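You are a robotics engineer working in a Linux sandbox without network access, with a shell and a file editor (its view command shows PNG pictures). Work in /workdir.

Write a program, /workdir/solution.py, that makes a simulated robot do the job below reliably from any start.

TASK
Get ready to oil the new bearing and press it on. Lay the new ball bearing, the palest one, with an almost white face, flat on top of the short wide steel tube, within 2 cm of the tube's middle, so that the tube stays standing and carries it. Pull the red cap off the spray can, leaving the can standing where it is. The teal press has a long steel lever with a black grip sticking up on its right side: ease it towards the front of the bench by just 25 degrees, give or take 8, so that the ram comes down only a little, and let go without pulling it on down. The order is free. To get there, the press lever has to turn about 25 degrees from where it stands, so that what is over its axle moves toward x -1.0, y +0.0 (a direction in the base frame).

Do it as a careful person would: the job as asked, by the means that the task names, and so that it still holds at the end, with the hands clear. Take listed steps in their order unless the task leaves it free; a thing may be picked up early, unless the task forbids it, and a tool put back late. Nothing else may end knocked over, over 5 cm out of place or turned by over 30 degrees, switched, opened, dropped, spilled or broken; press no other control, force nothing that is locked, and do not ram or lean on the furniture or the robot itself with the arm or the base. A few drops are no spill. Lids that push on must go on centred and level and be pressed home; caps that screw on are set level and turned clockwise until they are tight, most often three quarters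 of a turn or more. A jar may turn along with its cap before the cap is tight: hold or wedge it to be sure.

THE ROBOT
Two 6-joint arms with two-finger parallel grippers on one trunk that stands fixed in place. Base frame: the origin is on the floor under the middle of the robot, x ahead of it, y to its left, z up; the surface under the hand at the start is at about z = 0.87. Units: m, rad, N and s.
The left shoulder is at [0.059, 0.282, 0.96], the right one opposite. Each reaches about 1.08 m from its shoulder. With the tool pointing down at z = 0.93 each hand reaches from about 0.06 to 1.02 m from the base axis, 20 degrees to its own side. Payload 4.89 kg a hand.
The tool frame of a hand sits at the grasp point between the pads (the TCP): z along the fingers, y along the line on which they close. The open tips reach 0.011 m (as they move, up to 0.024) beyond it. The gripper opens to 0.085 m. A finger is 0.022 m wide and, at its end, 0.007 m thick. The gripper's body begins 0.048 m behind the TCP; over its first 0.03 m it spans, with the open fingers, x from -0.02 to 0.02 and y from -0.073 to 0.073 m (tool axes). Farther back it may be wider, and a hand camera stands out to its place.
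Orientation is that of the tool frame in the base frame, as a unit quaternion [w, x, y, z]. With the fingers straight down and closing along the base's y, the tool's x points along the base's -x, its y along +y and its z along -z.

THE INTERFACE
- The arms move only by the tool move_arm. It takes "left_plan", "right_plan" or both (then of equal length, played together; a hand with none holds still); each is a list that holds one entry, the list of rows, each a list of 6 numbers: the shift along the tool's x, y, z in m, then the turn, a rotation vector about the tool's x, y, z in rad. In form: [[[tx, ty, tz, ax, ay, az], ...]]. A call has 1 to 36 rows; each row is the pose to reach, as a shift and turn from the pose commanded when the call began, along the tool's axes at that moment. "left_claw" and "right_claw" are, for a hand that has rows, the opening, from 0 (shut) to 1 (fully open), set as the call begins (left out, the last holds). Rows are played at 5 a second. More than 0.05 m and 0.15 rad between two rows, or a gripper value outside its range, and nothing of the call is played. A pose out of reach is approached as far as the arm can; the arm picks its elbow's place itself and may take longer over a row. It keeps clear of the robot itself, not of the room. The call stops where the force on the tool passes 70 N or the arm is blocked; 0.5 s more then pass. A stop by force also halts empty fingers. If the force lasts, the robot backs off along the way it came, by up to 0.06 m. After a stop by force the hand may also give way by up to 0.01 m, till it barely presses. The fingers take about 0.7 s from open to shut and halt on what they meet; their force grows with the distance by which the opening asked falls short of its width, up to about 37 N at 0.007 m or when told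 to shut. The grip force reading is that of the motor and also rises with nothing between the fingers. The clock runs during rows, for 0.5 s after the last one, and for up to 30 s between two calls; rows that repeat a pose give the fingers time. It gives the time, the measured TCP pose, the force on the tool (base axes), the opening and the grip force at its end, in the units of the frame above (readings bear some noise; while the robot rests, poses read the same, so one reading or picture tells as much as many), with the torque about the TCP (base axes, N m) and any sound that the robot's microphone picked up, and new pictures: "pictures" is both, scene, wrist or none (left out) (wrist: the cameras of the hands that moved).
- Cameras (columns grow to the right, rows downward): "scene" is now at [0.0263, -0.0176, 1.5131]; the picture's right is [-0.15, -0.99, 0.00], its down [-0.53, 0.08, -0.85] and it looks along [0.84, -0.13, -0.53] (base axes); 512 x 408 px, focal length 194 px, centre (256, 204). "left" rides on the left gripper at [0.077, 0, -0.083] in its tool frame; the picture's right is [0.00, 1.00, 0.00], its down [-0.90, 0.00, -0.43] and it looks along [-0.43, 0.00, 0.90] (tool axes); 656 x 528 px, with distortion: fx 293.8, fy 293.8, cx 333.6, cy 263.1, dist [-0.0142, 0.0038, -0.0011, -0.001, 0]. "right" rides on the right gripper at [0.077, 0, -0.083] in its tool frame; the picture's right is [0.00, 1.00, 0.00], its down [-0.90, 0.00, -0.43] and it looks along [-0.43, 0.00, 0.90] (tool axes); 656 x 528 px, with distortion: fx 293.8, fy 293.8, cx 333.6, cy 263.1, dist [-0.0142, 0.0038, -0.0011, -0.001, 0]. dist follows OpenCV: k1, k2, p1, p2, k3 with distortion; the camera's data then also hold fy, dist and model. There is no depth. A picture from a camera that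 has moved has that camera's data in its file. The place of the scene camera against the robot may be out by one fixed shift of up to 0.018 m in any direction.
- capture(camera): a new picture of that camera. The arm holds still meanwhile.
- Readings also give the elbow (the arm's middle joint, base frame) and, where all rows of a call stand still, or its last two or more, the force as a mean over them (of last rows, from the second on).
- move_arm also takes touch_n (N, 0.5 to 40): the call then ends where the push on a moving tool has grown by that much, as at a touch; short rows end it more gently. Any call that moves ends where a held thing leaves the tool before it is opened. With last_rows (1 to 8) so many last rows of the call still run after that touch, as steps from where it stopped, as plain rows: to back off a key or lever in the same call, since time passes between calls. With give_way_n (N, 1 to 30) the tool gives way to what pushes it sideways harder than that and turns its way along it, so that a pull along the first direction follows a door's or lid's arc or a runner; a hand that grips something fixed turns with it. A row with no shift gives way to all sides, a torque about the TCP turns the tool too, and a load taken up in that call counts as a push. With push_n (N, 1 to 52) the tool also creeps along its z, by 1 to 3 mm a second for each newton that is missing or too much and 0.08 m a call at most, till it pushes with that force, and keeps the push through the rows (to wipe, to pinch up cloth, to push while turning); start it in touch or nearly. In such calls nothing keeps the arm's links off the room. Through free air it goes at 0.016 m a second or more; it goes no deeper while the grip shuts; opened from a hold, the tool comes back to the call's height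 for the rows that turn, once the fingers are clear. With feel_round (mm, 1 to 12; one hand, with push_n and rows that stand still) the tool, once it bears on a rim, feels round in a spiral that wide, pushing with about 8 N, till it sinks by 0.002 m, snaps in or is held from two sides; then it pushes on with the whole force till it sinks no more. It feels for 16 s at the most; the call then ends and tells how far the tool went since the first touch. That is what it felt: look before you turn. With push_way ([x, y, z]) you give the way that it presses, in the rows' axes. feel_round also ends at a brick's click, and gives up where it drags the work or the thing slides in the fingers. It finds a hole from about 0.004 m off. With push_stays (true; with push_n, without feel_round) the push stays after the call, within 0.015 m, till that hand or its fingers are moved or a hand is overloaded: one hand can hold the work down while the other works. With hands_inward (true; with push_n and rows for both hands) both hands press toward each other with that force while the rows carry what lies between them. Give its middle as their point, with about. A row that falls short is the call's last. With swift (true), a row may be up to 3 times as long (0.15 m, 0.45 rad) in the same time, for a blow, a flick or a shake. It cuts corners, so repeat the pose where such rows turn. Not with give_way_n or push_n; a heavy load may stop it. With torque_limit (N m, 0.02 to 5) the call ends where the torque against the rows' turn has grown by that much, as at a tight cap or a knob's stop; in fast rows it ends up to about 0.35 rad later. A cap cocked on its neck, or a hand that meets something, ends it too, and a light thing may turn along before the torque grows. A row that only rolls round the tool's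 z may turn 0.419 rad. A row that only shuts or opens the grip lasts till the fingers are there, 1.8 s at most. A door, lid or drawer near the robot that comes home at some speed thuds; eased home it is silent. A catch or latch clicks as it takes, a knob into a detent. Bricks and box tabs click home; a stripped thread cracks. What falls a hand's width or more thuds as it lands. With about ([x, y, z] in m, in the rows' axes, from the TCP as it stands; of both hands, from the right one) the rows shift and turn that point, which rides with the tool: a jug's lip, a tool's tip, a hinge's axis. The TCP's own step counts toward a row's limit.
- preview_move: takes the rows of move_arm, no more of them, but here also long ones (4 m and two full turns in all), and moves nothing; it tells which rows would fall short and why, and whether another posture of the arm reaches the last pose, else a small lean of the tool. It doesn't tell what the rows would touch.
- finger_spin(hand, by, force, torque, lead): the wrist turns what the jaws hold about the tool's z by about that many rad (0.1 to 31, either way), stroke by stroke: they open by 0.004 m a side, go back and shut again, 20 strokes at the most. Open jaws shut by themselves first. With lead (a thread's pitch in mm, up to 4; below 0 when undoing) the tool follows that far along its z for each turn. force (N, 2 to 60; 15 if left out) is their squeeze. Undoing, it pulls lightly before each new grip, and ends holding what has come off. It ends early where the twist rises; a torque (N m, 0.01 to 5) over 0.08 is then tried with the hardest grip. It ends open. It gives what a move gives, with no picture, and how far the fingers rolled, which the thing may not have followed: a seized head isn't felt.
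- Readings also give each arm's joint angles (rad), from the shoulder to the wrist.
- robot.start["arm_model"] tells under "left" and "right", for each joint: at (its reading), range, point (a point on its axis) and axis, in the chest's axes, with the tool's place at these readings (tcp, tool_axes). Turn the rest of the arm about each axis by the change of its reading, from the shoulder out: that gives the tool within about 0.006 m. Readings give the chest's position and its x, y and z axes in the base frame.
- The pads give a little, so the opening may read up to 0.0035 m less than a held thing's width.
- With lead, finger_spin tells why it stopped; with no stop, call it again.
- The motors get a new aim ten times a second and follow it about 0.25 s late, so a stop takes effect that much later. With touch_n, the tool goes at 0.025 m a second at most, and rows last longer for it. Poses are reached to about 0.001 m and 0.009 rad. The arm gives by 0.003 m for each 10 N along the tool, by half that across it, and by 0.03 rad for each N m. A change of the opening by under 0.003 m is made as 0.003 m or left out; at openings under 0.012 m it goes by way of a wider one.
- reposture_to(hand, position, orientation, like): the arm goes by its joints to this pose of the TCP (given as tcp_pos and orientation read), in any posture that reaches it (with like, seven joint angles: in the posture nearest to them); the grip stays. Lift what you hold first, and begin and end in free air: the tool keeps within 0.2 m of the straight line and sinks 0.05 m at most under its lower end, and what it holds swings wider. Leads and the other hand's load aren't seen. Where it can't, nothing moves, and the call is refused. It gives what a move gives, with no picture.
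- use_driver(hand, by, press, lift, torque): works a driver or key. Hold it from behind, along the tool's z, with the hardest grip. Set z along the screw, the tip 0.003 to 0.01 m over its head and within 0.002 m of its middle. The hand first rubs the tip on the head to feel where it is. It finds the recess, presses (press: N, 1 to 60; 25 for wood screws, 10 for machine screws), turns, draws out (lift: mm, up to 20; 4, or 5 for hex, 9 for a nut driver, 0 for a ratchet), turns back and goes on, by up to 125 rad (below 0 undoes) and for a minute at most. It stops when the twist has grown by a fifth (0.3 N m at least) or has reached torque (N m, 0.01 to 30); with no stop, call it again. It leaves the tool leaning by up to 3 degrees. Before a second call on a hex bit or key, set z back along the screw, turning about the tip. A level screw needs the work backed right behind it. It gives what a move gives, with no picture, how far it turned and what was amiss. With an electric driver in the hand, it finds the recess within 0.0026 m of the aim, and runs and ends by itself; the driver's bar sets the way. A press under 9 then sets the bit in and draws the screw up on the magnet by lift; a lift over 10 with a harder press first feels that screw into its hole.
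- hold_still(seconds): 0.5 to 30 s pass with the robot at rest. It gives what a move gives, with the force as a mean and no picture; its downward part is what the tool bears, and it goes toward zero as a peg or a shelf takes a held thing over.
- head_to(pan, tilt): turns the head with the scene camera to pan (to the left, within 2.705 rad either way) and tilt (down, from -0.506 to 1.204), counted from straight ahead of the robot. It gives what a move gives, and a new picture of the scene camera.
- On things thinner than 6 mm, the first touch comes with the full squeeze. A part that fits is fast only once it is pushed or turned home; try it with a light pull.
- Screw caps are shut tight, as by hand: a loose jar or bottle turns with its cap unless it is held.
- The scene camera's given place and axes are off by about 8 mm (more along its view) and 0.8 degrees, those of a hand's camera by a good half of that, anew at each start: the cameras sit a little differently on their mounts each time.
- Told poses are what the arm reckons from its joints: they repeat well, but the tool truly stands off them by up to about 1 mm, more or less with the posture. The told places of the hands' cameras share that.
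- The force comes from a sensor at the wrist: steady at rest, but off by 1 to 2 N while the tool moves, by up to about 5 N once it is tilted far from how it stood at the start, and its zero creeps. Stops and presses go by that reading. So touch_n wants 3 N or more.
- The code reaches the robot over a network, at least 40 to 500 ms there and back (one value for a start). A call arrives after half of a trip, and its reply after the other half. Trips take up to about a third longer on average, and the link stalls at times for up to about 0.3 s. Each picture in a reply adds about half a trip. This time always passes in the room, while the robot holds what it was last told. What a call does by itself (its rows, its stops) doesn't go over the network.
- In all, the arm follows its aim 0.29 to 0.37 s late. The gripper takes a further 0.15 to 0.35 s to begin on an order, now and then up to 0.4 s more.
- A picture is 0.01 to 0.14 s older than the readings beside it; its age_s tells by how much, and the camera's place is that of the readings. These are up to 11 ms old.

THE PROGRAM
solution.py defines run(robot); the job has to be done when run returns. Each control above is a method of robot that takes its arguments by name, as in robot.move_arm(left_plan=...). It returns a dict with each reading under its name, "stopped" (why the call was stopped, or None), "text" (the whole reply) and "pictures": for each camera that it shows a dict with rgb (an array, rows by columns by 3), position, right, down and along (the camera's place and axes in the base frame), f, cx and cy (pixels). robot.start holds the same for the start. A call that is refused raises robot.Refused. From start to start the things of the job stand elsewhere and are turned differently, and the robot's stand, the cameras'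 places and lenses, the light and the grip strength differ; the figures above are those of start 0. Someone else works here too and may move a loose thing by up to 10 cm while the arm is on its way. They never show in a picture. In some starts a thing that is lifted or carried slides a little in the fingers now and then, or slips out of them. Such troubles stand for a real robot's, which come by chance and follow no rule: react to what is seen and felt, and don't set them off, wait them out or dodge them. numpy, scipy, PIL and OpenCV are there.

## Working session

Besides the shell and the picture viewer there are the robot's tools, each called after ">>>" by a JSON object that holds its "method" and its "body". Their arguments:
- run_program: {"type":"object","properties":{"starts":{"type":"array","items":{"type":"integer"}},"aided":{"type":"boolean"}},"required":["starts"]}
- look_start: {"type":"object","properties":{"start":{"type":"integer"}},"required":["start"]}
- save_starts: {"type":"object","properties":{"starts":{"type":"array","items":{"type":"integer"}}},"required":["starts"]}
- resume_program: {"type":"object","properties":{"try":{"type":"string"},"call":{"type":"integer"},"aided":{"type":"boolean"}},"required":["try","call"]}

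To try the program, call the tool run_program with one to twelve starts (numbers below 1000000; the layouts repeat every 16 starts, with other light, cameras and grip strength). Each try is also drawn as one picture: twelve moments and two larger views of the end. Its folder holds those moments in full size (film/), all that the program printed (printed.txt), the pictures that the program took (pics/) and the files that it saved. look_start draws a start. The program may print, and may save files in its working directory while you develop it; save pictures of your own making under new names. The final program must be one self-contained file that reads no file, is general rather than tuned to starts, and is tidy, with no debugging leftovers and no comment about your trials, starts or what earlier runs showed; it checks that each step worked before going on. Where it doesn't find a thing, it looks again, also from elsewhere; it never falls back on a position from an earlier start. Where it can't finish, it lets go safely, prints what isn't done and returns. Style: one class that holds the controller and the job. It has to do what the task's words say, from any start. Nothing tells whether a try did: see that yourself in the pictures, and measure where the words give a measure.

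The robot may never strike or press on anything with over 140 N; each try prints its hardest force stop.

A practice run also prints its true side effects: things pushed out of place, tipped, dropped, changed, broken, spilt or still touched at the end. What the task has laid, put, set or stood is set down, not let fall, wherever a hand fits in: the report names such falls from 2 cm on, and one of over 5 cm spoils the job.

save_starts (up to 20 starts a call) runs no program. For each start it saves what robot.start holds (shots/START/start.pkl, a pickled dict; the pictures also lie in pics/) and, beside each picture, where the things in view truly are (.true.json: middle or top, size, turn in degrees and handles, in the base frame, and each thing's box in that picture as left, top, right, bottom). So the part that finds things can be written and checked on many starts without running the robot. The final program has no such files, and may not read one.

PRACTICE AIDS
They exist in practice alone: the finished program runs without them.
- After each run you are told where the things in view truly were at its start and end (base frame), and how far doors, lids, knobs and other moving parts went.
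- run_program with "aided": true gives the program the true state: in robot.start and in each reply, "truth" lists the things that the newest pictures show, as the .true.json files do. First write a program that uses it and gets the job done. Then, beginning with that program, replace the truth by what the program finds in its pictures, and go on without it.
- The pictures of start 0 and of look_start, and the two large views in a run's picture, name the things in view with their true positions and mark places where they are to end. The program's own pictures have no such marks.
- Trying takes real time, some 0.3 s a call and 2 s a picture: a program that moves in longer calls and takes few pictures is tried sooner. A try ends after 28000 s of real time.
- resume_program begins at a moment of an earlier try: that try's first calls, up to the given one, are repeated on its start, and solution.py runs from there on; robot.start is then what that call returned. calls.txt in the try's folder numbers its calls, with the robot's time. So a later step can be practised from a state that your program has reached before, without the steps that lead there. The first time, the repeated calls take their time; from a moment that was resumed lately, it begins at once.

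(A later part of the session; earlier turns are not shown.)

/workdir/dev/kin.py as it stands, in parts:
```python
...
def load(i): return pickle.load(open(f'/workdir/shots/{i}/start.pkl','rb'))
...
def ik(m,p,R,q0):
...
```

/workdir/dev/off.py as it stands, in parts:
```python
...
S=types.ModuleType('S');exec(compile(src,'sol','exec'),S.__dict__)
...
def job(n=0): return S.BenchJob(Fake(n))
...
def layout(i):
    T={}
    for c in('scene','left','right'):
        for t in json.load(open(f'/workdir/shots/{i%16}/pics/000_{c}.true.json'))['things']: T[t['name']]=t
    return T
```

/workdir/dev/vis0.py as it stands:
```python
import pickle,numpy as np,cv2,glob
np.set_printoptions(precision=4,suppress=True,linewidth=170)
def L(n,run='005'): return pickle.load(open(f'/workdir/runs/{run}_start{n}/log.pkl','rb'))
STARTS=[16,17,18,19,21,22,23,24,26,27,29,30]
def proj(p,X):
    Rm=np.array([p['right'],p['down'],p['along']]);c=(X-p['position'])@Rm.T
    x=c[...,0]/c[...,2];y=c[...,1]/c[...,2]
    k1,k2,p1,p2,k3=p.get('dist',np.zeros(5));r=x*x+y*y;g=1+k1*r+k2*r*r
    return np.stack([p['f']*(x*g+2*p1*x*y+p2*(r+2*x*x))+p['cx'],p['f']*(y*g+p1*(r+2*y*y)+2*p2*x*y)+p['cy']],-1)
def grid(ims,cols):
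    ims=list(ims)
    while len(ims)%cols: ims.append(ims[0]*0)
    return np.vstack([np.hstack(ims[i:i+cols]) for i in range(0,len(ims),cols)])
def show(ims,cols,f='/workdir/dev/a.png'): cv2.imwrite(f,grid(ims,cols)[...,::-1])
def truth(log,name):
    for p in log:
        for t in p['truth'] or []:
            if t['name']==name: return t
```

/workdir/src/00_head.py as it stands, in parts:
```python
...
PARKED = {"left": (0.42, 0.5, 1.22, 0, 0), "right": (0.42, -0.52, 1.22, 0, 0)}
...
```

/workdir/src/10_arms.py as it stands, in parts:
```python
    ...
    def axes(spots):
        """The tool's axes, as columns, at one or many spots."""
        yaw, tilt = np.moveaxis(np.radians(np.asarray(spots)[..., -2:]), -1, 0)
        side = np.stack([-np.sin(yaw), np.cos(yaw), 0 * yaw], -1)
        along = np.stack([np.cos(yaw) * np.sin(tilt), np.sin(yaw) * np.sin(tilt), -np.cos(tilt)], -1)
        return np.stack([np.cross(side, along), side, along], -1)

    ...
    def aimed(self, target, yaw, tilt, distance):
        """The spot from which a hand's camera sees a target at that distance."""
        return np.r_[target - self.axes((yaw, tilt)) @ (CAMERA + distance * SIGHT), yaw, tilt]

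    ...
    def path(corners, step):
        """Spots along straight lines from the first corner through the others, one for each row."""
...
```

>>> {"method": "run_program", "body": {"starts": [0,1,2,5,8,10,12,14]}}

```text
start 0: the program ran to its end; ended at 233 s after 109 calls; force stops 0; side effects: none; picture: runs/012_start0/film.png
truly, at the start (base frame, m): new bearing middle [0.637, 0.37, 0.882], turned -120.0 degrees; wide drift tube middle [0.367, 0.001, 0.89], turned 18.0 degrees; penetrating oil can middle [0.512, 0.111, 0.951], turned 146.0 degrees; press lever middle [0.925, -0.428, 1.402], turned to 0.0 degrees (shut 0.0, open 190.0); lid middle [0.512, 0.111, 1.023], turned 146.0 degrees; press ram middle [0.83, -0.37, 1.325], slid to 0.0 (shut 0.0, open 0.112); narrow drift tube middle [0.63, -0.2, 0.9], turned -90.0 degrees; safety goggles middle [0.371, -0.324, 0.907], turned -78.0 degrees; long bolt middle [0.658, 0.244, 0.884], turned 131.0 degrees; grub screw middle [0.635, 0.211, 0.879], turned 131.0 degrees; inner ring middle [0.637, 0.37, 0.882], turned to 0.0 degrees (shut 0.0, open 360.0); pulley screw middle [0.664, 0.201, 0.885], turned -90.0 degrees; long bolt middle [0.665, 0.233, 0.882], turned 13.0 degrees; rubber foot middle [0.635, 0.179, 0.882], turned -90.0 degrees; belt pulley middle [0.664, 0.201, 0.884], turned -90.0 degrees; long bolt middle [0.685, 0.249, 0.884], turned -3.0 degrees
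truly, at the end (base frame, m): new bearing middle [0.365, 0.0, 0.915], turned -75.0 degrees; wide drift tube middle [0.367, 0.001, 0.89], turned 18.0 degrees; penetrating oil can middle [0.512, 0.111, 0.951], turned 146.0 degrees; press lever middle [0.925, -0.428, 1.402], turned to 0.0 degrees (shut 0.0, open 190.0); rubber mallet middle [0.54, -0.42, 0.899], turned -82.0 degrees; safety goggles middle [0.371, -0.324, 0.907], turned -78.0 degrees; motor end shield middle [0.701, 0.502, 0.916], turned -49.0 degrees; old bearing middle [0.688, 0.457, 0.882], turned -70.0 degrees; steel parts dish middle [0.7, -0.57, 0.891], turned -90.0 degrees; press ram middle [0.83, -0.37, 1.325], slid to 0.0 (shut 0.0, open 0.112)
truly, parts that move: press lever turns from 0 (shut) to 190 (open) degrees: 0 at the start, 0 to 0 on the way, 0 at the end; press ram slides from 0 (shut) to 112 (open) mm: 0 at the start, 0 to 0 on the way, 0 at the end; inner ring turns from 0 (shut) to 360 (open) degrees: 0 at the start, 0 to 0 on the way, 0 at the end; inner ring turns from 0 (shut) to 360 (open) degrees: 0 at the start, 0 to 0 on the way, 0 at the end; inner ring turns from 0 (shut) to 360 (open) degrees: 0 at the start, 0 to 0 on the way, 0 at the end
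TEST: believed can shifted by [ 0.071 -0.004  0.   ]
At 36 s: the cap is no longer where it was.
TEST: believed bearing shifted by [0.052 0.041 0.   ]
At 154 s: the bearing is no longer where it was.
TEST: believed tube shifted by [ 0.077 -0.032  0.   ]
All three steps are done.

start 1: the program ran to its end; ended at 231 s after 109 calls; force stops 0; side effects: none; picture: runs/012_start1/film.png
truly, at the start (base frame, m): new bearing middle [0.587, 0.42, 0.882], turned -120.0 degrees; wide drift tube middle [0.292, -0.06, 0.89], turned -175.0 degrees; penetrating oil can middle [0.348, 0.095, 0.951], turned 58.0 degrees; press lever middle [0.875, -0.378, 1.402], turned to 0.0 degrees (shut 0.0, open 190.0); press ram middle [0.78, -0.32, 1.325], slid to 0.0 (shut 0.0, open 0.112); lid middle [0.348, 0.095, 1.023], turned 58.0 degrees; pulley screw middle [0.614, 0.251, 0.885], turned -90.0 degrees; long bolt middle [0.608, 0.294, 0.884], turned 131.0 degrees; rubber foot middle [0.585, 0.229, 0.882], turned -90.0 degrees; belt pulley middle [0.614, 0.251, 0.884], turned -90.0 degrees; long bolt middle [0.615, 0.283, 0.882], turned 13.0 degrees; narrow drift tube middle [0.58, -0.15, 0.9], turned -90.0 degrees; long bolt middle [0.616, 0.274, 0.88], turned 147.0 degrees; long bolt middle [0.635, 0.299, 0.884], turned -3.0 degrees; short screw middle [0.631, 0.264, 0.881], turned 75.0 degrees; short driver bit middle [0.647, 0.242, 0.886], turned 61.0 degrees
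truly, at the end (base frame, m): new bearing middle [0.291, -0.062, 0.915], turned -121.0 degrees; wide drift tube middle [0.292, -0.06, 0.89], turned -175.0 degrees; penetrating oil can middle [0.348, 0.095, 0.951], turned 58.0 degrees; press lever middle [0.875, -0.378, 1.402], turned to 0.0 degrees (shut 0.0, open 190.0); rubber mallet middle [0.49, -0.37, 0.899], turned -82.0 degrees; motor end shield middle [0.651, 0.552, 0.916], turned -49.0 degrees; old bearing middle [0.638, 0.507, 0.882], turned -70.0 degrees; steel parts dish middle [0.65, -0.52, 0.891], turned -90.0 degrees; safety goggles middle [0.32, -0.27, 0.907], turned -80.0 degrees; press ram middle [0.78, -0.32, 1.325], slid to 0.0 (shut 0.0, open 0.112)
truly, parts that move: press lever turns from 0 (shut) to 190 (open) degrees: 0 at the start, 0 to 0 on the way, 0 at the end; press ram slides from 0 (shut) to 112 (open) mm: 0 at the start, 0 to 0 on the way, 0 at the end; inner ring turns from 0 (shut) to 360 (open) degrees: 0 at the start, 0 to 0 on the way, 0 at the end; inner ring turns from 0 (shut) to 360 (open) degrees: 0 at the start, 0 to 0 on the way, 0 at the end; inner ring turns from 0 (shut) to 360 (open) degrees: 0 at the start, 0 to 0 on the way, 0 at the end; inner ring turns from 0 (shut) to 360 (open) degrees: 0 at the start, 0 to 0 on the way, 0 at the end
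TEST: believed can shifted by [-0.012 -0.066  0.   ]
At 34 s: the cap is no longer where it was.
TEST: believed bearing shifted by [-0.01   0.045  0.   ]
At 147 s: the bearing is no longer where it was.
TEST: believed tube shifted by [ 0.032 -0.062  0.   ]
All three steps are done.

start 2: the program ran to its end; ended at 254 s after 116 calls; force stops 0; side effects: none; picture: runs/012_start2/film.png
truly, at the start (base frame, m): new bearing middle [0.587, 0.37, 0.882], turned -120.0 degrees; wide drift tube middle [0.357, 0.034, 0.89], turned -10.0 degrees; penetrating oil can middle [0.393, -0.043, 0.951], turned 66.0 degrees; press lever middle [0.875, -0.428, 1.402], turned to 0.0 degrees (shut 0.0, open 190.0); press ram middle [0.78, -0.37, 1.325], slid to 0.0 (shut 0.0, open 0.112); lid middle [0.393, -0.043, 1.023], turned 66.0 degrees; narrow drift tube middle [0.58, -0.2, 0.9], turned -90.0 degrees; long bolt middle [0.608, 0.244, 0.884], turned 131.0 degrees; pulley screw middle [0.614, 0.201, 0.885], turned -90.0 degrees; grub screw middle [0.585, 0.211, 0.879], turned 131.0 degrees; long bolt middle [0.615, 0.233, 0.882], turned 13.0 degrees; inner ring middle [0.587, 0.37, 0.882], turned to 0.0 degrees (shut 0.0, open 360.0); long bolt middle [0.635, 0.249, 0.884], turned -3.0 degrees; belt pulley middle [0.614, 0.201, 0.884], turned -90.0 degrees; rubber foot middle [0.585, 0.179, 0.882], turned -90.0 degrees; long bolt middle [0.616, 0.224, 0.88], turned 147.0 degrees
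truly, at the end (base frame, m): new bearing middle [0.355, 0.034, 0.915], turned -124.0 degrees; wide drift tube middle [0.357, 0.034, 0.89], turned -10.0 degrees; penetrating oil can middle [0.393, -0.043, 0.951], turned 66.0 degrees; press lever middle [0.875, -0.428, 1.402], turned to 0.0 degrees (shut 0.0, open 190.0); rubber mallet middle [0.49, -0.42, 0.899], turned -82.0 degrees; motor end shield middle [0.651, 0.502, 0.916], turned -49.0 degrees; safety goggles middle [0.32, -0.32, 0.907], turned -80.0 degrees; old bearing middle [0.638, 0.457, 0.882], turned -70.0 degrees; press ram middle [0.78, -0.37, 1.325], slid to 0.0 (shut 0.0, open 0.112); steel parts dish middle [0.65, -0.57, 0.891], turned -90.0 degrees
truly, parts that move: press lever turns from 0 (shut) to 190 (open) degrees: 0 at the start, 0 to 0 on the way, 0 at the end; press ram slides from 0 (shut) to 112 (open) mm: 0 at the start, 0 to 0 on the way, 0 at the end; inner ring turns from 0 (shut) to 360 (open) degrees: 0 at the start, 0 to 0.2 on the way, 0.2 at the end; inner ring turns from 0 (shut) to 360 (open) degrees: 0 at the start, 0 to 0 on the way, -0 at the end; inner ring turns from 0 (shut) to 360 (open) degrees: 0 at the start, 0 to 0 on the way, 0 at the end
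TEST: believed can shifted by [-0.019  0.095  0.   ]
At 37 s: the cap is no longer where it was.
TEST: believed bearing shifted by [0.023 0.047 0.   ]
At 158 s: the bearing is no longer where it was.
TEST: believed tube shifted by [-0.034 -0.019  0.   ]
All three steps are done.

start 5: the program ran to its end; ended at 224 s after 109 calls; force stops 0; side effects: none; picture: runs/012_start5/film.png
truly, at the start (base frame, m): new bearing middle [0.587, 0.37, 0.882], turned -120.0 degrees; wide drift tube middle [0.438, 0.0, 0.89], turned -163.0 degrees; penetrating oil can middle [0.268, -0.03, 0.951], turned 178.0 degrees; press lever middle [0.875, -0.428, 1.402], turned to 0.0 degrees (shut 0.0, open 190.0); press ram middle [0.78, -0.37, 1.325], slid to 0.0 (shut 0.0, open 0.112); narrow drift tube middle [0.58, -0.2, 0.9], turned -90.0 degrees; long bolt middle [0.608, 0.244, 0.884], turned 131.0 degrees; pulley screw middle [0.614, 0.201, 0.885], turned -90.0 degrees; grub screw middle [0.585, 0.211, 0.879], turned 131.0 degrees; long bolt middle [0.615, 0.233, 0.882], turned 13.0 degrees; inner ring middle [0.587, 0.37, 0.882], turned to 0.0 degrees (shut 0.0, open 360.0); long bolt middle [0.635, 0.249, 0.884], turned -3.0 degrees; belt pulley middle [0.614, 0.201, 0.884], turned -90.0 degrees; rubber foot middle [0.585, 0.179, 0.882], turned -90.0 degrees; long bolt middle [0.616, 0.224, 0.88], turned 147.0 degrees; short screw middle [0.631, 0.214, 0.881], turned 75.0 degrees
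truly, at the end (base frame, m): new bearing middle [0.438, 0.0, 0.915], turned -105.0 degrees; wide drift tube middle [0.438, 0.0, 0.89], turned -163.0 degrees; penetrating oil can middle [0.267, -0.03, 0.951], turned 178.0 degrees; press lever middle [0.875, -0.428, 1.402], turned to 0.0 degrees (shut 0.0, open 190.0); rubber mallet middle [0.49, -0.42, 0.899], turned -82.0 degrees; motor end shield middle [0.651, 0.502, 0.916], turned -49.0 degrees; safety goggles middle [0.32, -0.32, 0.907], turned -80.0 degrees; old bearing middle [0.638, 0.457, 0.882], turned -70.0 degrees; press ram middle [0.78, -0.37, 1.325], slid to 0.0 (shut 0.0, open 0.112); steel parts dish middle [0.65, -0.57, 0.891], turned -90.0 degrees
truly, parts that move: press lever turns from 0 (shut) to 190 (open) degrees: 0 at the start, 0 to 0 on the way, 0 at the end; press ram slides from 0 (shut) to 112 (open) mm: 0 at the start, 0 to 0 on the way, 0 at the end; inner ring turns from 0 (shut) to 360 (open) degrees: 0 at the start, 0 to 0 on the way, -0 at the end; inner ring turns from 0 (shut) to 360 (open) degrees: 0 at the start, 0 to 0 on the way, 0 at the end; inner ring turns from 0 (shut) to 360 (open) degrees: 0 at the start, 0 to 0 on the way, 0 at the end
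TEST: believed can shifted by [-0.056  0.066  0.   ]
At 34 s: the cap is no longer where it was.
TEST: believed bearing shifted by [0.059 0.02  0.   ]
At 148 s: the bearing is no longer where it was.
TEST: believed tube shifted by [-0.026  0.052  0.   ]
All three steps are done.

start 8: the program ran to its end; ended at 233 s after 109 calls; force stops 0; side effects: none; picture: runs/012_start8/film.png
truly, at the start (base frame, m): new bearing middle [0.587, 0.42, 0.882], turned -120.0 degrees; wide drift tube middle [0.47, -0.042, 0.89], turned 92.0 degrees; penetrating oil can middle [0.374, -0.033, 0.951], turned 32.0 degrees; press lever middle [0.875, -0.378, 1.402], turned to 0.0 degrees (shut 0.0, open 190.0); press ram middle [0.78, -0.32, 1.325], slid to 0.0 (shut 0.0, open 0.112); lid middle [0.374, -0.033, 1.023], turned 32.0 degrees; pulley screw middle [0.614, 0.251, 0.885], turned -90.0 degrees; long bolt middle [0.608, 0.294, 0.884], turned 131.0 degrees; rubber foot middle [0.585, 0.229, 0.882], turned -90.0 degrees; narrow drift tube middle [0.58, -0.15, 0.9], turned -90.0 degrees; belt pulley middle [0.614, 0.251, 0.884], turned -90.0 degrees; long bolt middle [0.615, 0.283, 0.882], turned 13.0 degrees; long bolt middle [0.616, 0.274, 0.88], turned 147.0 degrees; long bolt middle [0.635, 0.299, 0.884], turned -3.0 degrees; short screw middle [0.631, 0.264, 0.881], turned 75.0 degrees; short driver bit middle [0.647, 0.242, 0.886], turned 61.0 degrees
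truly, at the end (base frame, m): new bearing middle [0.467, -0.043, 0.915], turned 137.0 degrees; wide drift tube middle [0.47, -0.042, 0.89], turned 92.0 degrees; penetrating oil can middle [0.373, -0.033, 0.951], turned 31.0 degrees; press lever middle [0.875, -0.378, 1.402], turned to 0.0 degrees (shut 0.0, open 190.0); rubber mallet middle [0.49, -0.37, 0.899], turned -82.0 degrees; motor end shield middle [0.651, 0.552, 0.916], turned -49.0 degrees; old bearing middle [0.638, 0.507, 0.882], turned -70.0 degrees; steel parts dish middle [0.65, -0.52, 0.891], turned -90.0 degrees; safety goggles middle [0.32, -0.27, 0.907], turned -80.0 degrees; press ram middle [0.78, -0.32, 1.325], slid to 0.0 (shut 0.0, open 0.112); long bolt middle [0.608, 0.294, 0.884], turned 131.0 degrees; long bolt middle [0.615, 0.283, 0.882], turned 13.0 degrees; grub screw middle [0.585, 0.261, 0.879], turned 131.0 degrees
truly, parts that move: press lever turns from 0 (shut) to 190 (open) degrees: 0 at the start, 0 to 0 on the way, 0 at the end; press ram slides from 0 (shut) to 112 (open) mm: 0 at the start, 0 to 0 on the way, 0 at the end; inner ring turns from 0 (shut) to 360 (open) degrees: 0 at the start, 0 to 0 on the way, -0 at the end; inner ring turns from 0 (shut) to 360 (open) degrees: 0 at the start, 0 to 0 on the way, 0 at the end; inner ring turns from 0 (shut) to 360 (open) degrees: 0 at the start, 0 to 0 on the way, 0 at the end; inner ring turns from 0 (shut) to 360 (open) degrees: -0 at the start, -0 to -0 on the way, -0 at the end
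TEST: believed can shifted by [-0.033 -0.033  0.   ]
At 35 s: the cap is no longer where it was.
TEST: believed bearing shifted by [-0.05   0.009  0.   ]
At 148 s: the bearing is no longer where it was.
TEST: believed tube shifted by [-0.028  0.054  0.   ]
All three steps are done.

start 10: the program ran to its end; ended at 234 s after 107 calls; force stops 0; side effects: none; picture: runs/012_start10/film.png
truly, at the start (base frame, m): new bearing middle [0.587, 0.37, 0.882], turned -120.0 degrees; wide drift tube middle [0.314, -0.036, 0.89], turned 34.0 degrees; penetrating oil can middle [0.361, 0.056, 0.951], turned -173.0 degrees; press lever middle [0.875, -0.428, 1.402], turned to 0.0 degrees (shut 0.0, open 190.0); press ram middle [0.78, -0.37, 1.325], slid to 0.0 (shut 0.0, open 0.112); lid middle [0.361, 0.056, 1.023], turned -173.0 degrees; narrow drift tube middle [0.58, -0.2, 0.9], turned -90.0 degrees; long bolt middle [0.608, 0.244, 0.884], turned 131.0 degrees; pulley screw middle [0.614, 0.201, 0.885], turned -90.0 degrees; grub screw middle [0.585, 0.211, 0.879], turned 131.0 degrees; long bolt middle [0.615, 0.233, 0.882], turned 13.0 degrees; inner ring middle [0.587, 0.37, 0.882], turned to 0.0 degrees (shut 0.0, open 360.0); long bolt middle [0.635, 0.249, 0.884], turned -3.0 degrees; belt pulley middle [0.614, 0.201, 0.884], turned -90.0 degrees; rubber foot middle [0.585, 0.179, 0.882], turned -90.0 degrees; long bolt middle [0.616, 0.224, 0.88], turned 147.0 degrees
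truly, at the end (base frame, m): new bearing middle [0.313, -0.037, 0.915], turned 178.0 degrees; wide drift tube middle [0.314, -0.036, 0.89], turned 34.0 degrees; penetrating oil can middle [0.362, 0.056, 0.951], turned -173.0 degrees; press lever middle [0.875, -0.428, 1.402], turned to 0.0 degrees (shut 0.0, open 190.0); rubber mallet middle [0.49, -0.42, 0.899], turned -82.0 degrees; safety goggles middle [0.32, -0.32, 0.907], turned -80.0 degrees; motor end shield middle [0.651, 0.502, 0.916], turned -49.0 degrees; press ram middle [0.78, -0.37, 1.325], slid to 0.0 (shut 0.0, open 0.112); old bearing middle [0.638, 0.457, 0.882], turned -70.0 degrees; steel parts dish middle [0.65, -0.57, 0.891], turned -90.0 degrees
truly, parts that move: press lever turns from 0 (shut) to 190 (open) degrees: 0 at the start, 0 to 0 on the way, 0 at the end; press ram slides from 0 (shut) to 112 (open) mm: 0 at the start, 0 to 0 on the way, 0 at the end; inner ring turns from 0 (shut) to 360 (open) degrees: 0 at the start, 0 to 0.3 on the way, 0.3 at the end; inner ring turns from 0 (shut) to 360 (open) degrees: 0 at the start, 0 to 0 on the way, 0 at the end; inner ring turns from 0 (shut) to 360 (open) degrees: 0 at the start, 0 to 0 on the way, 0 at the end; inner ring turns from 0 (shut) to 360 (open) degrees: -0 at the start, -0 to -0 on the way, -0 at the end
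TEST: believed can shifted by [0.005 0.021 0.   ]
TEST: believed bearing shifted by [-0.058  0.054  0.   ]
At 134 s: the bearing is no longer where it was.
TEST: believed tube shifted by [-0.064  0.01   0.   ]
All three steps are done.

start 12: the program ran to its end; ended at 239 s after 109 calls; force stops 0; side effects: none; picture: runs/012_start12/film.png
truly, at the start (base frame, m): new bearing middle [0.587, 0.42, 0.882], turned -120.0 degrees; wide drift tube middle [0.284, -0.071, 0.89], turned 60.0 degrees; penetrating oil can middle [0.287, 0.059, 0.951], turned -113.0 degrees; press lever middle [0.875, -0.378, 1.402], turned to 0.0 degrees (shut 0.0, open 190.0); press ram middle [0.78, -0.32, 1.325], slid to 0.0 (shut 0.0, open 0.112); pulley screw middle [0.614, 0.251, 0.885], turned -90.0 degrees; long bolt middle [0.608, 0.294, 0.884], turned 131.0 degrees; rubber foot middle [0.585, 0.229, 0.882], turned -90.0 degrees; narrow drift tube middle [0.58, -0.15, 0.9], turned -90.0 degrees; belt pulley middle [0.614, 0.251, 0.884], turned -90.0 degrees; long bolt middle [0.615, 0.283, 0.882], turned 13.0 degrees; long bolt middle [0.616, 0.274, 0.88], turned 147.0 degrees; long bolt middle [0.635, 0.299, 0.884], turned -3.0 degrees; short screw middle [0.631, 0.264, 0.881], turned 75.0 degrees; short driver bit middle [0.647, 0.242, 0.886], turned 61.0 degrees; lid middle [0.287, 0.059, 1.023], turned -113.0 degrees
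truly, at the end (base frame, m): new bearing middle [0.284, -0.073, 0.915], turned -120.0 degrees; wide drift tube middle [0.284, -0.071, 0.89], turned 60.0 degrees; penetrating oil can middle [0.287, 0.059, 0.951], turned -113.0 degrees; press lever middle [0.875, -0.378, 1.402], turned to 0.0 degrees (shut 0.0, open 190.0); rubber mallet middle [0.49, -0.37, 0.899], turned -82.0 degrees; motor end shield middle [0.651, 0.552, 0.916], turned -49.0 degrees; old bearing middle [0.638, 0.507, 0.882], turned -70.0 degrees; steel parts dish middle [0.65, -0.52, 0.891], turned -90.0 degrees; safety goggles middle [0.32, -0.27, 0.907], turned -80.0 degrees; press ram middle [0.78, -0.32, 1.325], slid to 0.0 (shut 0.0, open 0.112)
truly, parts that move: press lever turns from 0 (shut) to 190 (open) degrees: 0 at the start, 0 to 0 on the way, 0 at the end; press ram slides from 0 (shut) to 112 (open) mm: 0 at the start, 0 to 0 on the way, 0 at the end; inner ring turns from 0 (shut) to 360 (open) degrees: 0 at the start, -0.6 to 0 on the way, -0.6 at the end; inner ring turns from 0 (shut) to 360 (open) degrees: 0 at the start, 0 to 0 on the way, 0 at the end; inner ring turns from 0 (shut) to 360 (open) degrees: 0 at the start, 0 to 0 on the way, 0 at the end; inner ring turns from 0 (shut) to 360 (open) degrees: -0.6 at the start, -0.6 to -0.6 on the way, -0.6 at the end
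TEST: believed can shifted by [-0.063 -0.04   0.   ]
At 35 s: the cap is no longer where it was.
TEST: believed bearing shifted by [-0.062 -0.049  0.   ]
At 154 s: the bearing is no longer where it was.
TEST: believed tube shifted by [-0.029  0.018  0.   ]
All three steps are done.

start 14: the program ran to its end; ended at 235 s after 115 calls; force stops 0; side effects: none; picture: runs/012_start14/film.png
truly, at the start (base frame, m): new bearing middle [0.587, 0.32, 0.882], turned -120.0 degrees; wide drift tube middle [0.447, -0.169, 0.89], turned -75.0 degrees; penetrating oil can middle [0.435, -0.082, 0.951], turned 46.0 degrees; press lever middle [0.875, -0.478, 1.402], turned to 0.0 degrees (shut 0.0, open 190.0); lid middle [0.435, -0.082, 1.023], turned 46.0 degrees; narrow drift tube middle [0.58, -0.25, 0.9], turned -90.0 degrees; inner ring middle [0.587, 0.32, 0.882], turned to 0.0 degrees (shut 0.0, open 360.0); long bolt middle [0.608, 0.194, 0.884], turned 131.0 degrees; long bolt middle [0.635, 0.199, 0.884], turned -3.0 degrees; long bolt middle [0.615, 0.183, 0.882], turned 13.0 degrees; grub screw middle [0.585, 0.161, 0.879], turned 131.0 degrees; pulley screw middle [0.614, 0.151, 0.885], turned -90.0 degrees; long bolt middle [0.616, 0.174, 0.88], turned 147.0 degrees; belt pulley middle [0.614, 0.151, 0.884], turned -90.0 degrees; rubber foot middle [0.585, 0.129, 0.882], turned -90.0 degrees; short screw middle [0.631, 0.164, 0.881], turned 75.0 degrees
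truly, at the end (base frame, m): new bearing middle [0.449, -0.171, 0.915], turned 125.0 degrees; wide drift tube middle [0.447, -0.169, 0.89], turned -75.0 degrees; penetrating oil can middle [0.435, -0.082, 0.951], turned 47.0 degrees; press lever middle [0.875, -0.478, 1.402], turned to 0.0 degrees (shut 0.0, open 190.0); rubber mallet middle [0.49, -0.47, 0.899], turned -82.0 degrees; safety goggles middle [0.32, -0.37, 0.907], turned -80.0 degrees; press ram middle [0.78, -0.42, 1.325], slid to 0.0 (shut 0.0, open 0.112); motor end shield middle [0.651, 0.452, 0.916], turned -49.0 degrees; old bearing middle [0.638, 0.407, 0.882], turned -70.0 degrees; steel parts dish middle [0.65, -0.62, 0.891], turned -90.0 degrees; narrow drift tube middle [0.58, -0.25, 0.9], turned -90.0 degrees
truly, parts that move: press lever turns from 0 (shut) to 190 (open) degrees: 0 at the start, 0 to 0 on the way, 0 at the end; inner ring turns from 0 (shut) to 360 (open) degrees: 0 at the start, 0 to 0 on the way, -0 at the end; inner ring turns from 0 (shut) to 360 (open) degrees: 0 at the start, 0 to 0 on the way, -0 at the end; inner ring turns from 0 (shut) to 360 (open) degrees: 0 at the start, 0 to 0 on the way, 0 at the end; press ram slides from 0 (shut) to 112 (open) mm: 0 at the start, 0 to 0 on the way, 0 at the end
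TEST: believed can shifted by [-0.059 -0.057  0.   ]
At 33 s: the cap is no longer where it was.
At 81 s: what the right hand carried has slipped out.
TEST: believed bearing shifted by [-0.005 -0.028  0.   ]
At 141 s: the bearing is no longer where it was.
TEST: believed tube shifted by [0.029 0.063 0.   ]
All three steps are done.
```

```bash
cd /workdir && ls runs/011_start94 runs/011_start94/film | head -40; head -5 runs/011_start94/calls.txt | cut -c1-300; awk '/cap_is_off \[\] -> True/{f=1} /lever_is_eased \[\] -> True/{print; exit} f' runs/011_start94/log.txt | cut -c1-170 | grep -v '   view'; python - <<'E'
import pickle
s=pickle.load(open('/workdir/shots/14/start.pkl','rb'))
print(s['arm_model']['right'])
E
```

```text
runs/011_start94:
calls.txt
film
film.png
log.pkl
log.txt
pics
printed.txt
solution.py

runs/011_start94/film:
00_0s.png
01_22s.png
02_36s.png
03_57s.png
04_71s.png
05_93s.png
06_108s.png
07_130s.png
08_148s.png
09_179s.png
10_201s.png
11_227s.png
1 2.9 s move_arm
2 3.1 s capture
3 3.4 s capture
4 6.6 s move_arm
5 6.8 s capture
96.4 cap_is_off [] -> True
102.4 r n15  [0.4194, -0.52, 1.221] F [-0.3, 0.6, -1.0] [0.0, -0.4, -0.2] gap 0.085 0.0  
105.2 r n10  [0.5002, -0.5, 1.301] F [-0.3, 1.1, -0.8] [-5.1, -0.3, 0.6] gap 0.085 0.2  
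108.5 r n10  [0.4987, -0.2199, 1.3] F [0.2, 0.4, -0.3] [-5.2, -0.3, 0.3] gap 0.085 0.1  
108.5 teal_column [[view19 view20]] -> [ 0.89 -0.42  0.  ]
112.3 r n12  [0.6647, -0.4525, 1.5397] F [0.2, 0.5, -0.3] [-6.2, -0.5, -0.4] gap 0.085 0.0  
114.7 r n6  [0.6976, -0.5401, 1.5414] F [0.3, 0.5, 0.2] [-6.1, -0.4, -1.9] gap 0.085 0.0  
114.7 grip_in [[view21 view22] [ 0.89   -0.42    1.5003]] -> [[ 0.9123 -0.4774  1.5072] 0.3552]
114.7 lever_is_eased [] -> False
117.7 r n8 {'right_claw': 0.7} [0.7523, -0.4773, 1.5067] F [0.1, 0.5, 0.2] [-7.1, -0.6, 0.6] gap 0.0601 0.1  
119.6 r n5  [0.8625, -0.4768, 1.5078] F [0.0, 0.6, -0.8] [-7.2, -0.3, 0.4] gap 0.0601 0.1  
122.9 r n4 {'touch_n': 8} [0.9128, -0.4778, 1.5069] F [-0.2, 0.5, -0.4] [-7.3, -0.3, 0.3] gap 0.0601 0.0  
124.9 r n1 {'right_claw': 0.0} [0.9127, -0.4781, 1.507] F [-0.2, 0.6, -0.5] [-7.6, -0.6, 0.8] gap 0.0261 20.1  
130.2 r n22  [0.8045, -0.4782, 1.522] F [-0.6, 0.4, -0.4] [-2.3, -1.6, 1.0] gap 0.0261 19.7  
132.2 r n1 {'right_claw': 0.7647058823529411} [0.8045, -0.4782, 1.522] F [-0.5, 0.4, -0.4] [-6.6, -0.2, 0.3] gap 0.0655 0.1  
136.8 r n18  [0.4167, -0.5199, 1.2232] F [-0.2, 1.2, 0.2] [-0.5, -0.1, 0.1] gap 0.0655 0.0  
138.2 r n1 {'right_claw': 1.0} [0.4168, -0.5199, 1.2232] F [-0.4, 1.1, 0.3] [-0.2, 0.1, 0.2] gap 0.085 0.0  
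141.7 r n13  [0.5777, -0.51, 1.5618] F [0.2, 1.1, 0.2] [-6.1, -0.4, -0.1] gap 0.085 0.0  
144.1 r n6  [0.6111, -0.5981, 1.5634] F [0.3, 0.9, -0.4] [-5.4, -0.7, -1.4] gap 0.085 0.3  
144.1 grip_in [[view23 view24] [ 0.803  -0.4774  1.5223]] -> [[ 0.808  -0.4776  1.5169] -0.0712]
144.1 lever_is_eased [] -> True
{'at': [0.0089, -0.06632, 0.0, 1.41215, 1.34547, 1.5708, 0.00873], 'range': [[-2.96706, 2.96706], [-1.65806, 1.95477], [0.0, 0.0], [0.03491, 2.86234], [-1.15192, 4.76475], [-2.96706, 2.96706], [-3.05433, 3.05433]], 'point': [[0.06, -0.42, 0.0], [0.0588, -0.282, 0.0], [0.0588, -0.282, 0.0], [0.0318, -0.4133, 0.4241], [0.4139, -0.4098, 0.5115], [0.4128, -0.2828, 0.5115], [0.5127, -0.2819, 0.4114]], 'axis': [[0.0, 0.0, 1.0], [-0.0089, 1.0, 0.0], [0.0, 0.0, 0.0], [-0.0089, 1.0, 0.0], [0.0089, -1.0, 0.0], [-1.0, -0.0089, 0.0004], [-0.0004, 0.0001, -1.0]], 'slides': [False, False, False, False, False, False, False], 'tcp': [0.5127, -0.2819, 0.2694], 'tool_axes': [[-1.0, -0.0003, 0.0004], [-0.0003, 1.0, 0.0001], [-0.0004, 0.0001, -1.0]]}
```

```bash
cd /workdir && python - <<'E'
import cv2,glob,numpy as np
f=sorted(glob.glob('runs/011_start94/film/*.png'))
ims=[cv2.imread(f[i]) for i in (0,5,6,7,8,11)]
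print([i.shape for i in ims])
cv2.imwrite('dev/a.png',np.vstack([np.hstack(ims[:3]),np.hstack(ims[3:])]))
E
ls runs/011_start94/pics | head -60 | tr '\n' ' '
```

```text
[(400, 640, 3), (400, 640, 3), (400, 640, 3), (400, 640, 3), (400, 640, 3), (400, 640, 3)]
000_left.json 000_left.png 000_right.json 000_right.png 000_scene.json 000_scene.png 002_left.json 002_left.png 003_right.json 003_right.png 006_left.json 006_left.png 007_right.json 007_right.png 009_left.json 009_left.png 010_right.json 010_right.png 016_right.json 016_right.png 018_right.json 018_right.png 021_right.json 021_right.png 024_right.json 024_right.png 027_right.json 027_right.png 029_right.json 029_right.png 031_right.json 031_right.png 035_right.json 035_right.png 053_right.json 053_right.png 056_right.json 056_right.png 058_right.json 058_right.png 062_right.json 062_right.png 065_right.json 065_right.png 067_right.json 067_right.png 070_right.json 070_right.png 083_right.json 083_right.png 085_right.json 085_right.png 089_left.json 089_left.png 092_left.json 092_left.png 094_left.json 094_left.png 097_left.json 097_left.png 
```

View /workdir/dev/a.png

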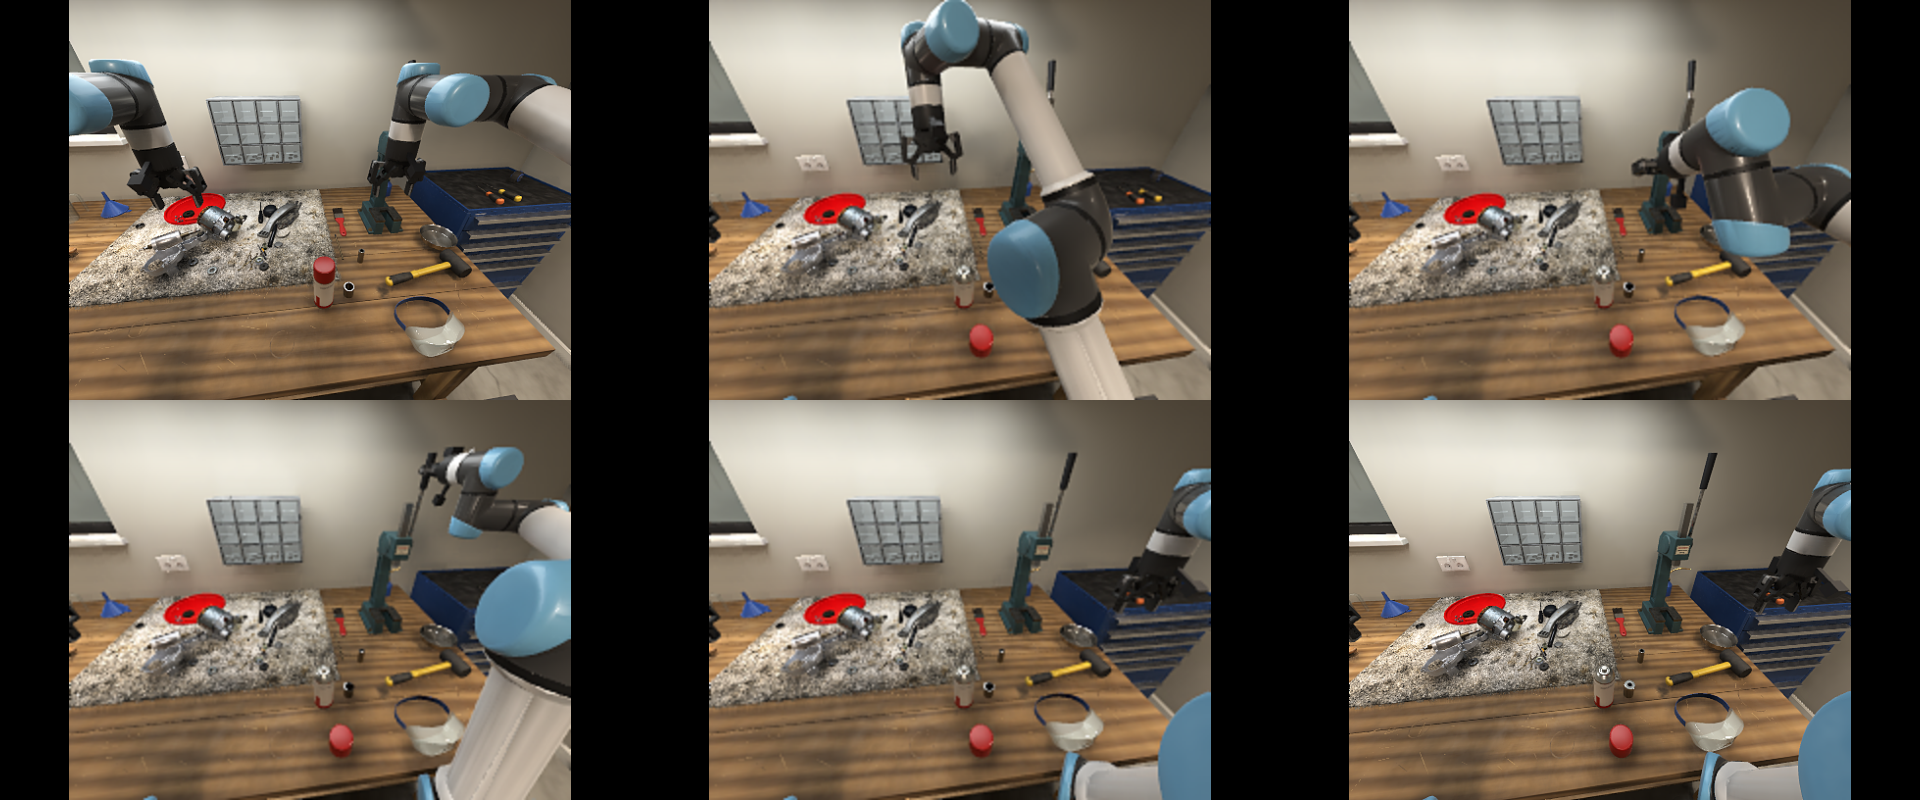

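```bash
cd /workdir && cat > dev/w4.py <<'E'
import sys
sys.path.insert(0,'dev')
from off import *
import kin
J=job(0)
for l in (0,1,2,14):
    T=layout(l); g=T.get('safety goggles'); print(l,g and {k:v for k,v in g.items() if k!='box'})
def q(hand,spot):
    m=kin.load(0)['arm_model'][hand]
    r=kin.ik(m,np.array(spot[:3],float),J.axes(spot),[0,0.2,0,1.2,1.6,1.571,0])
    return None if r is None else np.degrees(r).round()
print('parked',q('right',S.PARKED['right']),q('left',S.PARKED['left']))
for yaw in (0,-35,35):
    for y in (-.5,-.22): print('press',yaw,y,q('right',(0.5,y,1.3,yaw,55)))
for g in ([0.89,-0.42,1.5],[0.803,-0.477,1.522],[0.803,-0.377,1.522]):
    for yaw,d in ((8,.33),(32,.33),(44,.4),(20,.4),(-5,.4),(-20,.4),(0,.33),(-24,.33),(-12,.33),(12,.33),(-36,.4)):
        print(g,yaw,d,q('right',J.aimed(np.array(g),yaw,72,d)))
for x in (0.75,0.91,0.8,0.68): print('lever',x,q('right',(x,-.478,1.51,0,90)))
E
python dev/w4.py
```

```text
0 {'name': 'safety goggles', 'centre': [0.371, -0.324, 0.907], 'size': [0.164, 0.159, 0.076], 'yaw': -78.0, 'tilt': 1, 'foot_top_z': [0.869, 0.946]}
1 None
2 None
14 None
parked [-37. -18.   0.  94.  76.  90. -37.] [-34. -19.   0.  94.  75.  90. -34.]
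press 0 -0.5 [-50. -35.   0. 116. 123.  51. -34.]
press 0 -0.22 [ 14. -23.   0. 112. 143. 102.   8.]
press -35 -0.5 [-22. -29.   0. 115. 141. 101.   8.]
press -35 -0.22 [ 30. -11.   0. 100. 120. 138.  51.]
press 35 -0.5 [-58. -23.   0.  99.  71.  35. -96.]
press 35 -0.22 [-10. -29.   0. 113. 130.  54. -30.]
[0.89, -0.42, 1.5] 8 0.33 [-30.  -6.   0.  75. 137.  54. -14.]
[0.89, -0.42, 1.5] 32 0.33 [-44.   7.   0.  56. 100.  23. -51.]
[0.89, -0.42, 1.5] 44 0.4 None
[0.89, -0.42, 1.5] 20 0.4 [-49.  -9.   0.  75. 114.  27. -39.]
[0.89, -0.42, 1.5] -5 0.4 [-17. -16.   0.  83. 139.  78.  -4.]
[0.89, -0.42, 1.5] -20 0.4 [  8.  -6.   0.  76. 139. 116.   9.]
[0.89, -0.42, 1.5] 0 0.33 [-21.  -7.   0.  76. 140.  70.  -7.]
[0.89, -0.42, 1.5] -24 0.33 [  7.   4.   0.  66. 139. 119.  11.]
[0.89, -0.42, 1.5] -12 0.33 [ -6.  -4.   0.  74. 142.  96.   2.]
[0.89, -0.42, 1.5] 12 0.33 [-34.  -5.   0.  74. 134.  47. -18.]
[0.89, -0.42, 1.5] -36 0.4 [ 22.  10.   0.  57. 126. 144.  27.]
[0.803, -0.477, 1.522] 8 0.33 [-48. -16.   0.  78. 123.  38. -24.]
[0.803, -0.477, 1.522] 32 0.33 [-57.   6.   0.  45.  54.  18. -86.]
[0.803, -0.477, 1.522] 44 0.4 None
[0.803, -0.477, 1.522] 20 0.4 [-67. -12.   0.  64.  61.  18. -80.]
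[0.803, -0.477, 1.522] -5 0.4 [-41. -28.   0.  86. 126.  56. -13.]
[0.803, -0.477, 1.522] -20 0.4 [ -2. -19.   0.  82. 134. 107.   6.]
[0.803, -0.477, 1.522] 0 0.33 [-39. -18.   0.  80. 130.  54. -14.]
[0.803, -0.477, 1.522] -24 0.33 [ -1.  -9.   0.  74. 136. 112.   8.]
[0.803, -0.477, 1.522] -12 0.33 [-19. -16.   0.  80. 136.  83.  -2.]
[0.803, -0.477, 1.522] 12 0.33 [-51. -14.   0.  76. 117.  32. -31.]
[0.803, -0.477, 1.522] -36 0.4 [ 19.  -3.   0.  68. 125. 141.  24.]
[0.803, -0.377, 1.522] 8 0.33 [-32. -18.   0.  80. 130.  53. -14.]
[0.803, -0.377, 1.522] 32 0.33 [-49.  -5.   0.  63.  85.  20. -62.]
[0.803, -0.377, 1.522] 44 0.4 None
[0.803, -0.377, 1.522] 20 0.4 [-57. -21.   0.  77.  89.  22. -54.]
[0.803, -0.377, 1.522] -5 0.4 [-13. -25.   0.  85. 132.  83.  -2.]
[0.803, -0.377, 1.522] -20 0.4 [ 18. -12.   0.  77. 132. 126.  14.]
[0.803, -0.377, 1.522] 0 0.33 [-19. -17.   0.  81. 134.  72.  -6.]
[0.803, -0.377, 1.522] -24 0.33 [ 15.  -3.   0.  69. 133. 127.  14.]
[0.803, -0.377, 1.522] -12 0.33 [  1. -12.   0.  77. 136. 102.   4.]
[0.803, -0.377, 1.522] 12 0.33 [-37. -17.   0.  79. 126.  45. -19.]
[0.803, -0.377, 1.522] -36 0.4 [ 32.   5.   0.  58. 113. 152.  37.]
lever 0.75 [-25.   5.   0.  81. 176.  65.   0.]
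lever 0.91 [-18.  30.   0.  48. 168.  72.   0.]
lever 0.8 [-22.  13.   0.  72. 175.  68.   0.]
lever 0.68 [-29.  -4.   0.  91. 176.  61.   0.]
```

```bash
cd /workdir && cat > dev/w5.py <<'E'
import cv2,glob,sys,numpy as np
out=[]
for d in sorted(glob.glob('runs/'+sys.argv[1]))[:12]:
    f=sorted(glob.glob(d+'/film/*.png'))
    a,b=[cv2.GaussianBlur(cv2.imread(f[i])[170:400,69:571].astype(np.float32),(0,0),1.0) for i in (0,-1)]
    e=np.clip(np.abs(a-b).max(2)*5,0,255).astype(np.uint8)
    im=np.uint8(b*0.5); im[...,2]=np.maximum(im[...,2],e); im[...,1]=np.maximum(im[...,1],e)
    cv2.putText(im,d[-7:],(5,15),0,.5,(255,255,255),1); out.append(im)
while len(out)%3: out.append(out[0]*0)
cv2.imwrite('dev/a.png',np.vstack([np.hstack(out[i:i+3]) for i in range(0,len(out),3)]))
E
python dev/w5.py '011*'
```

```text
(no output)
```

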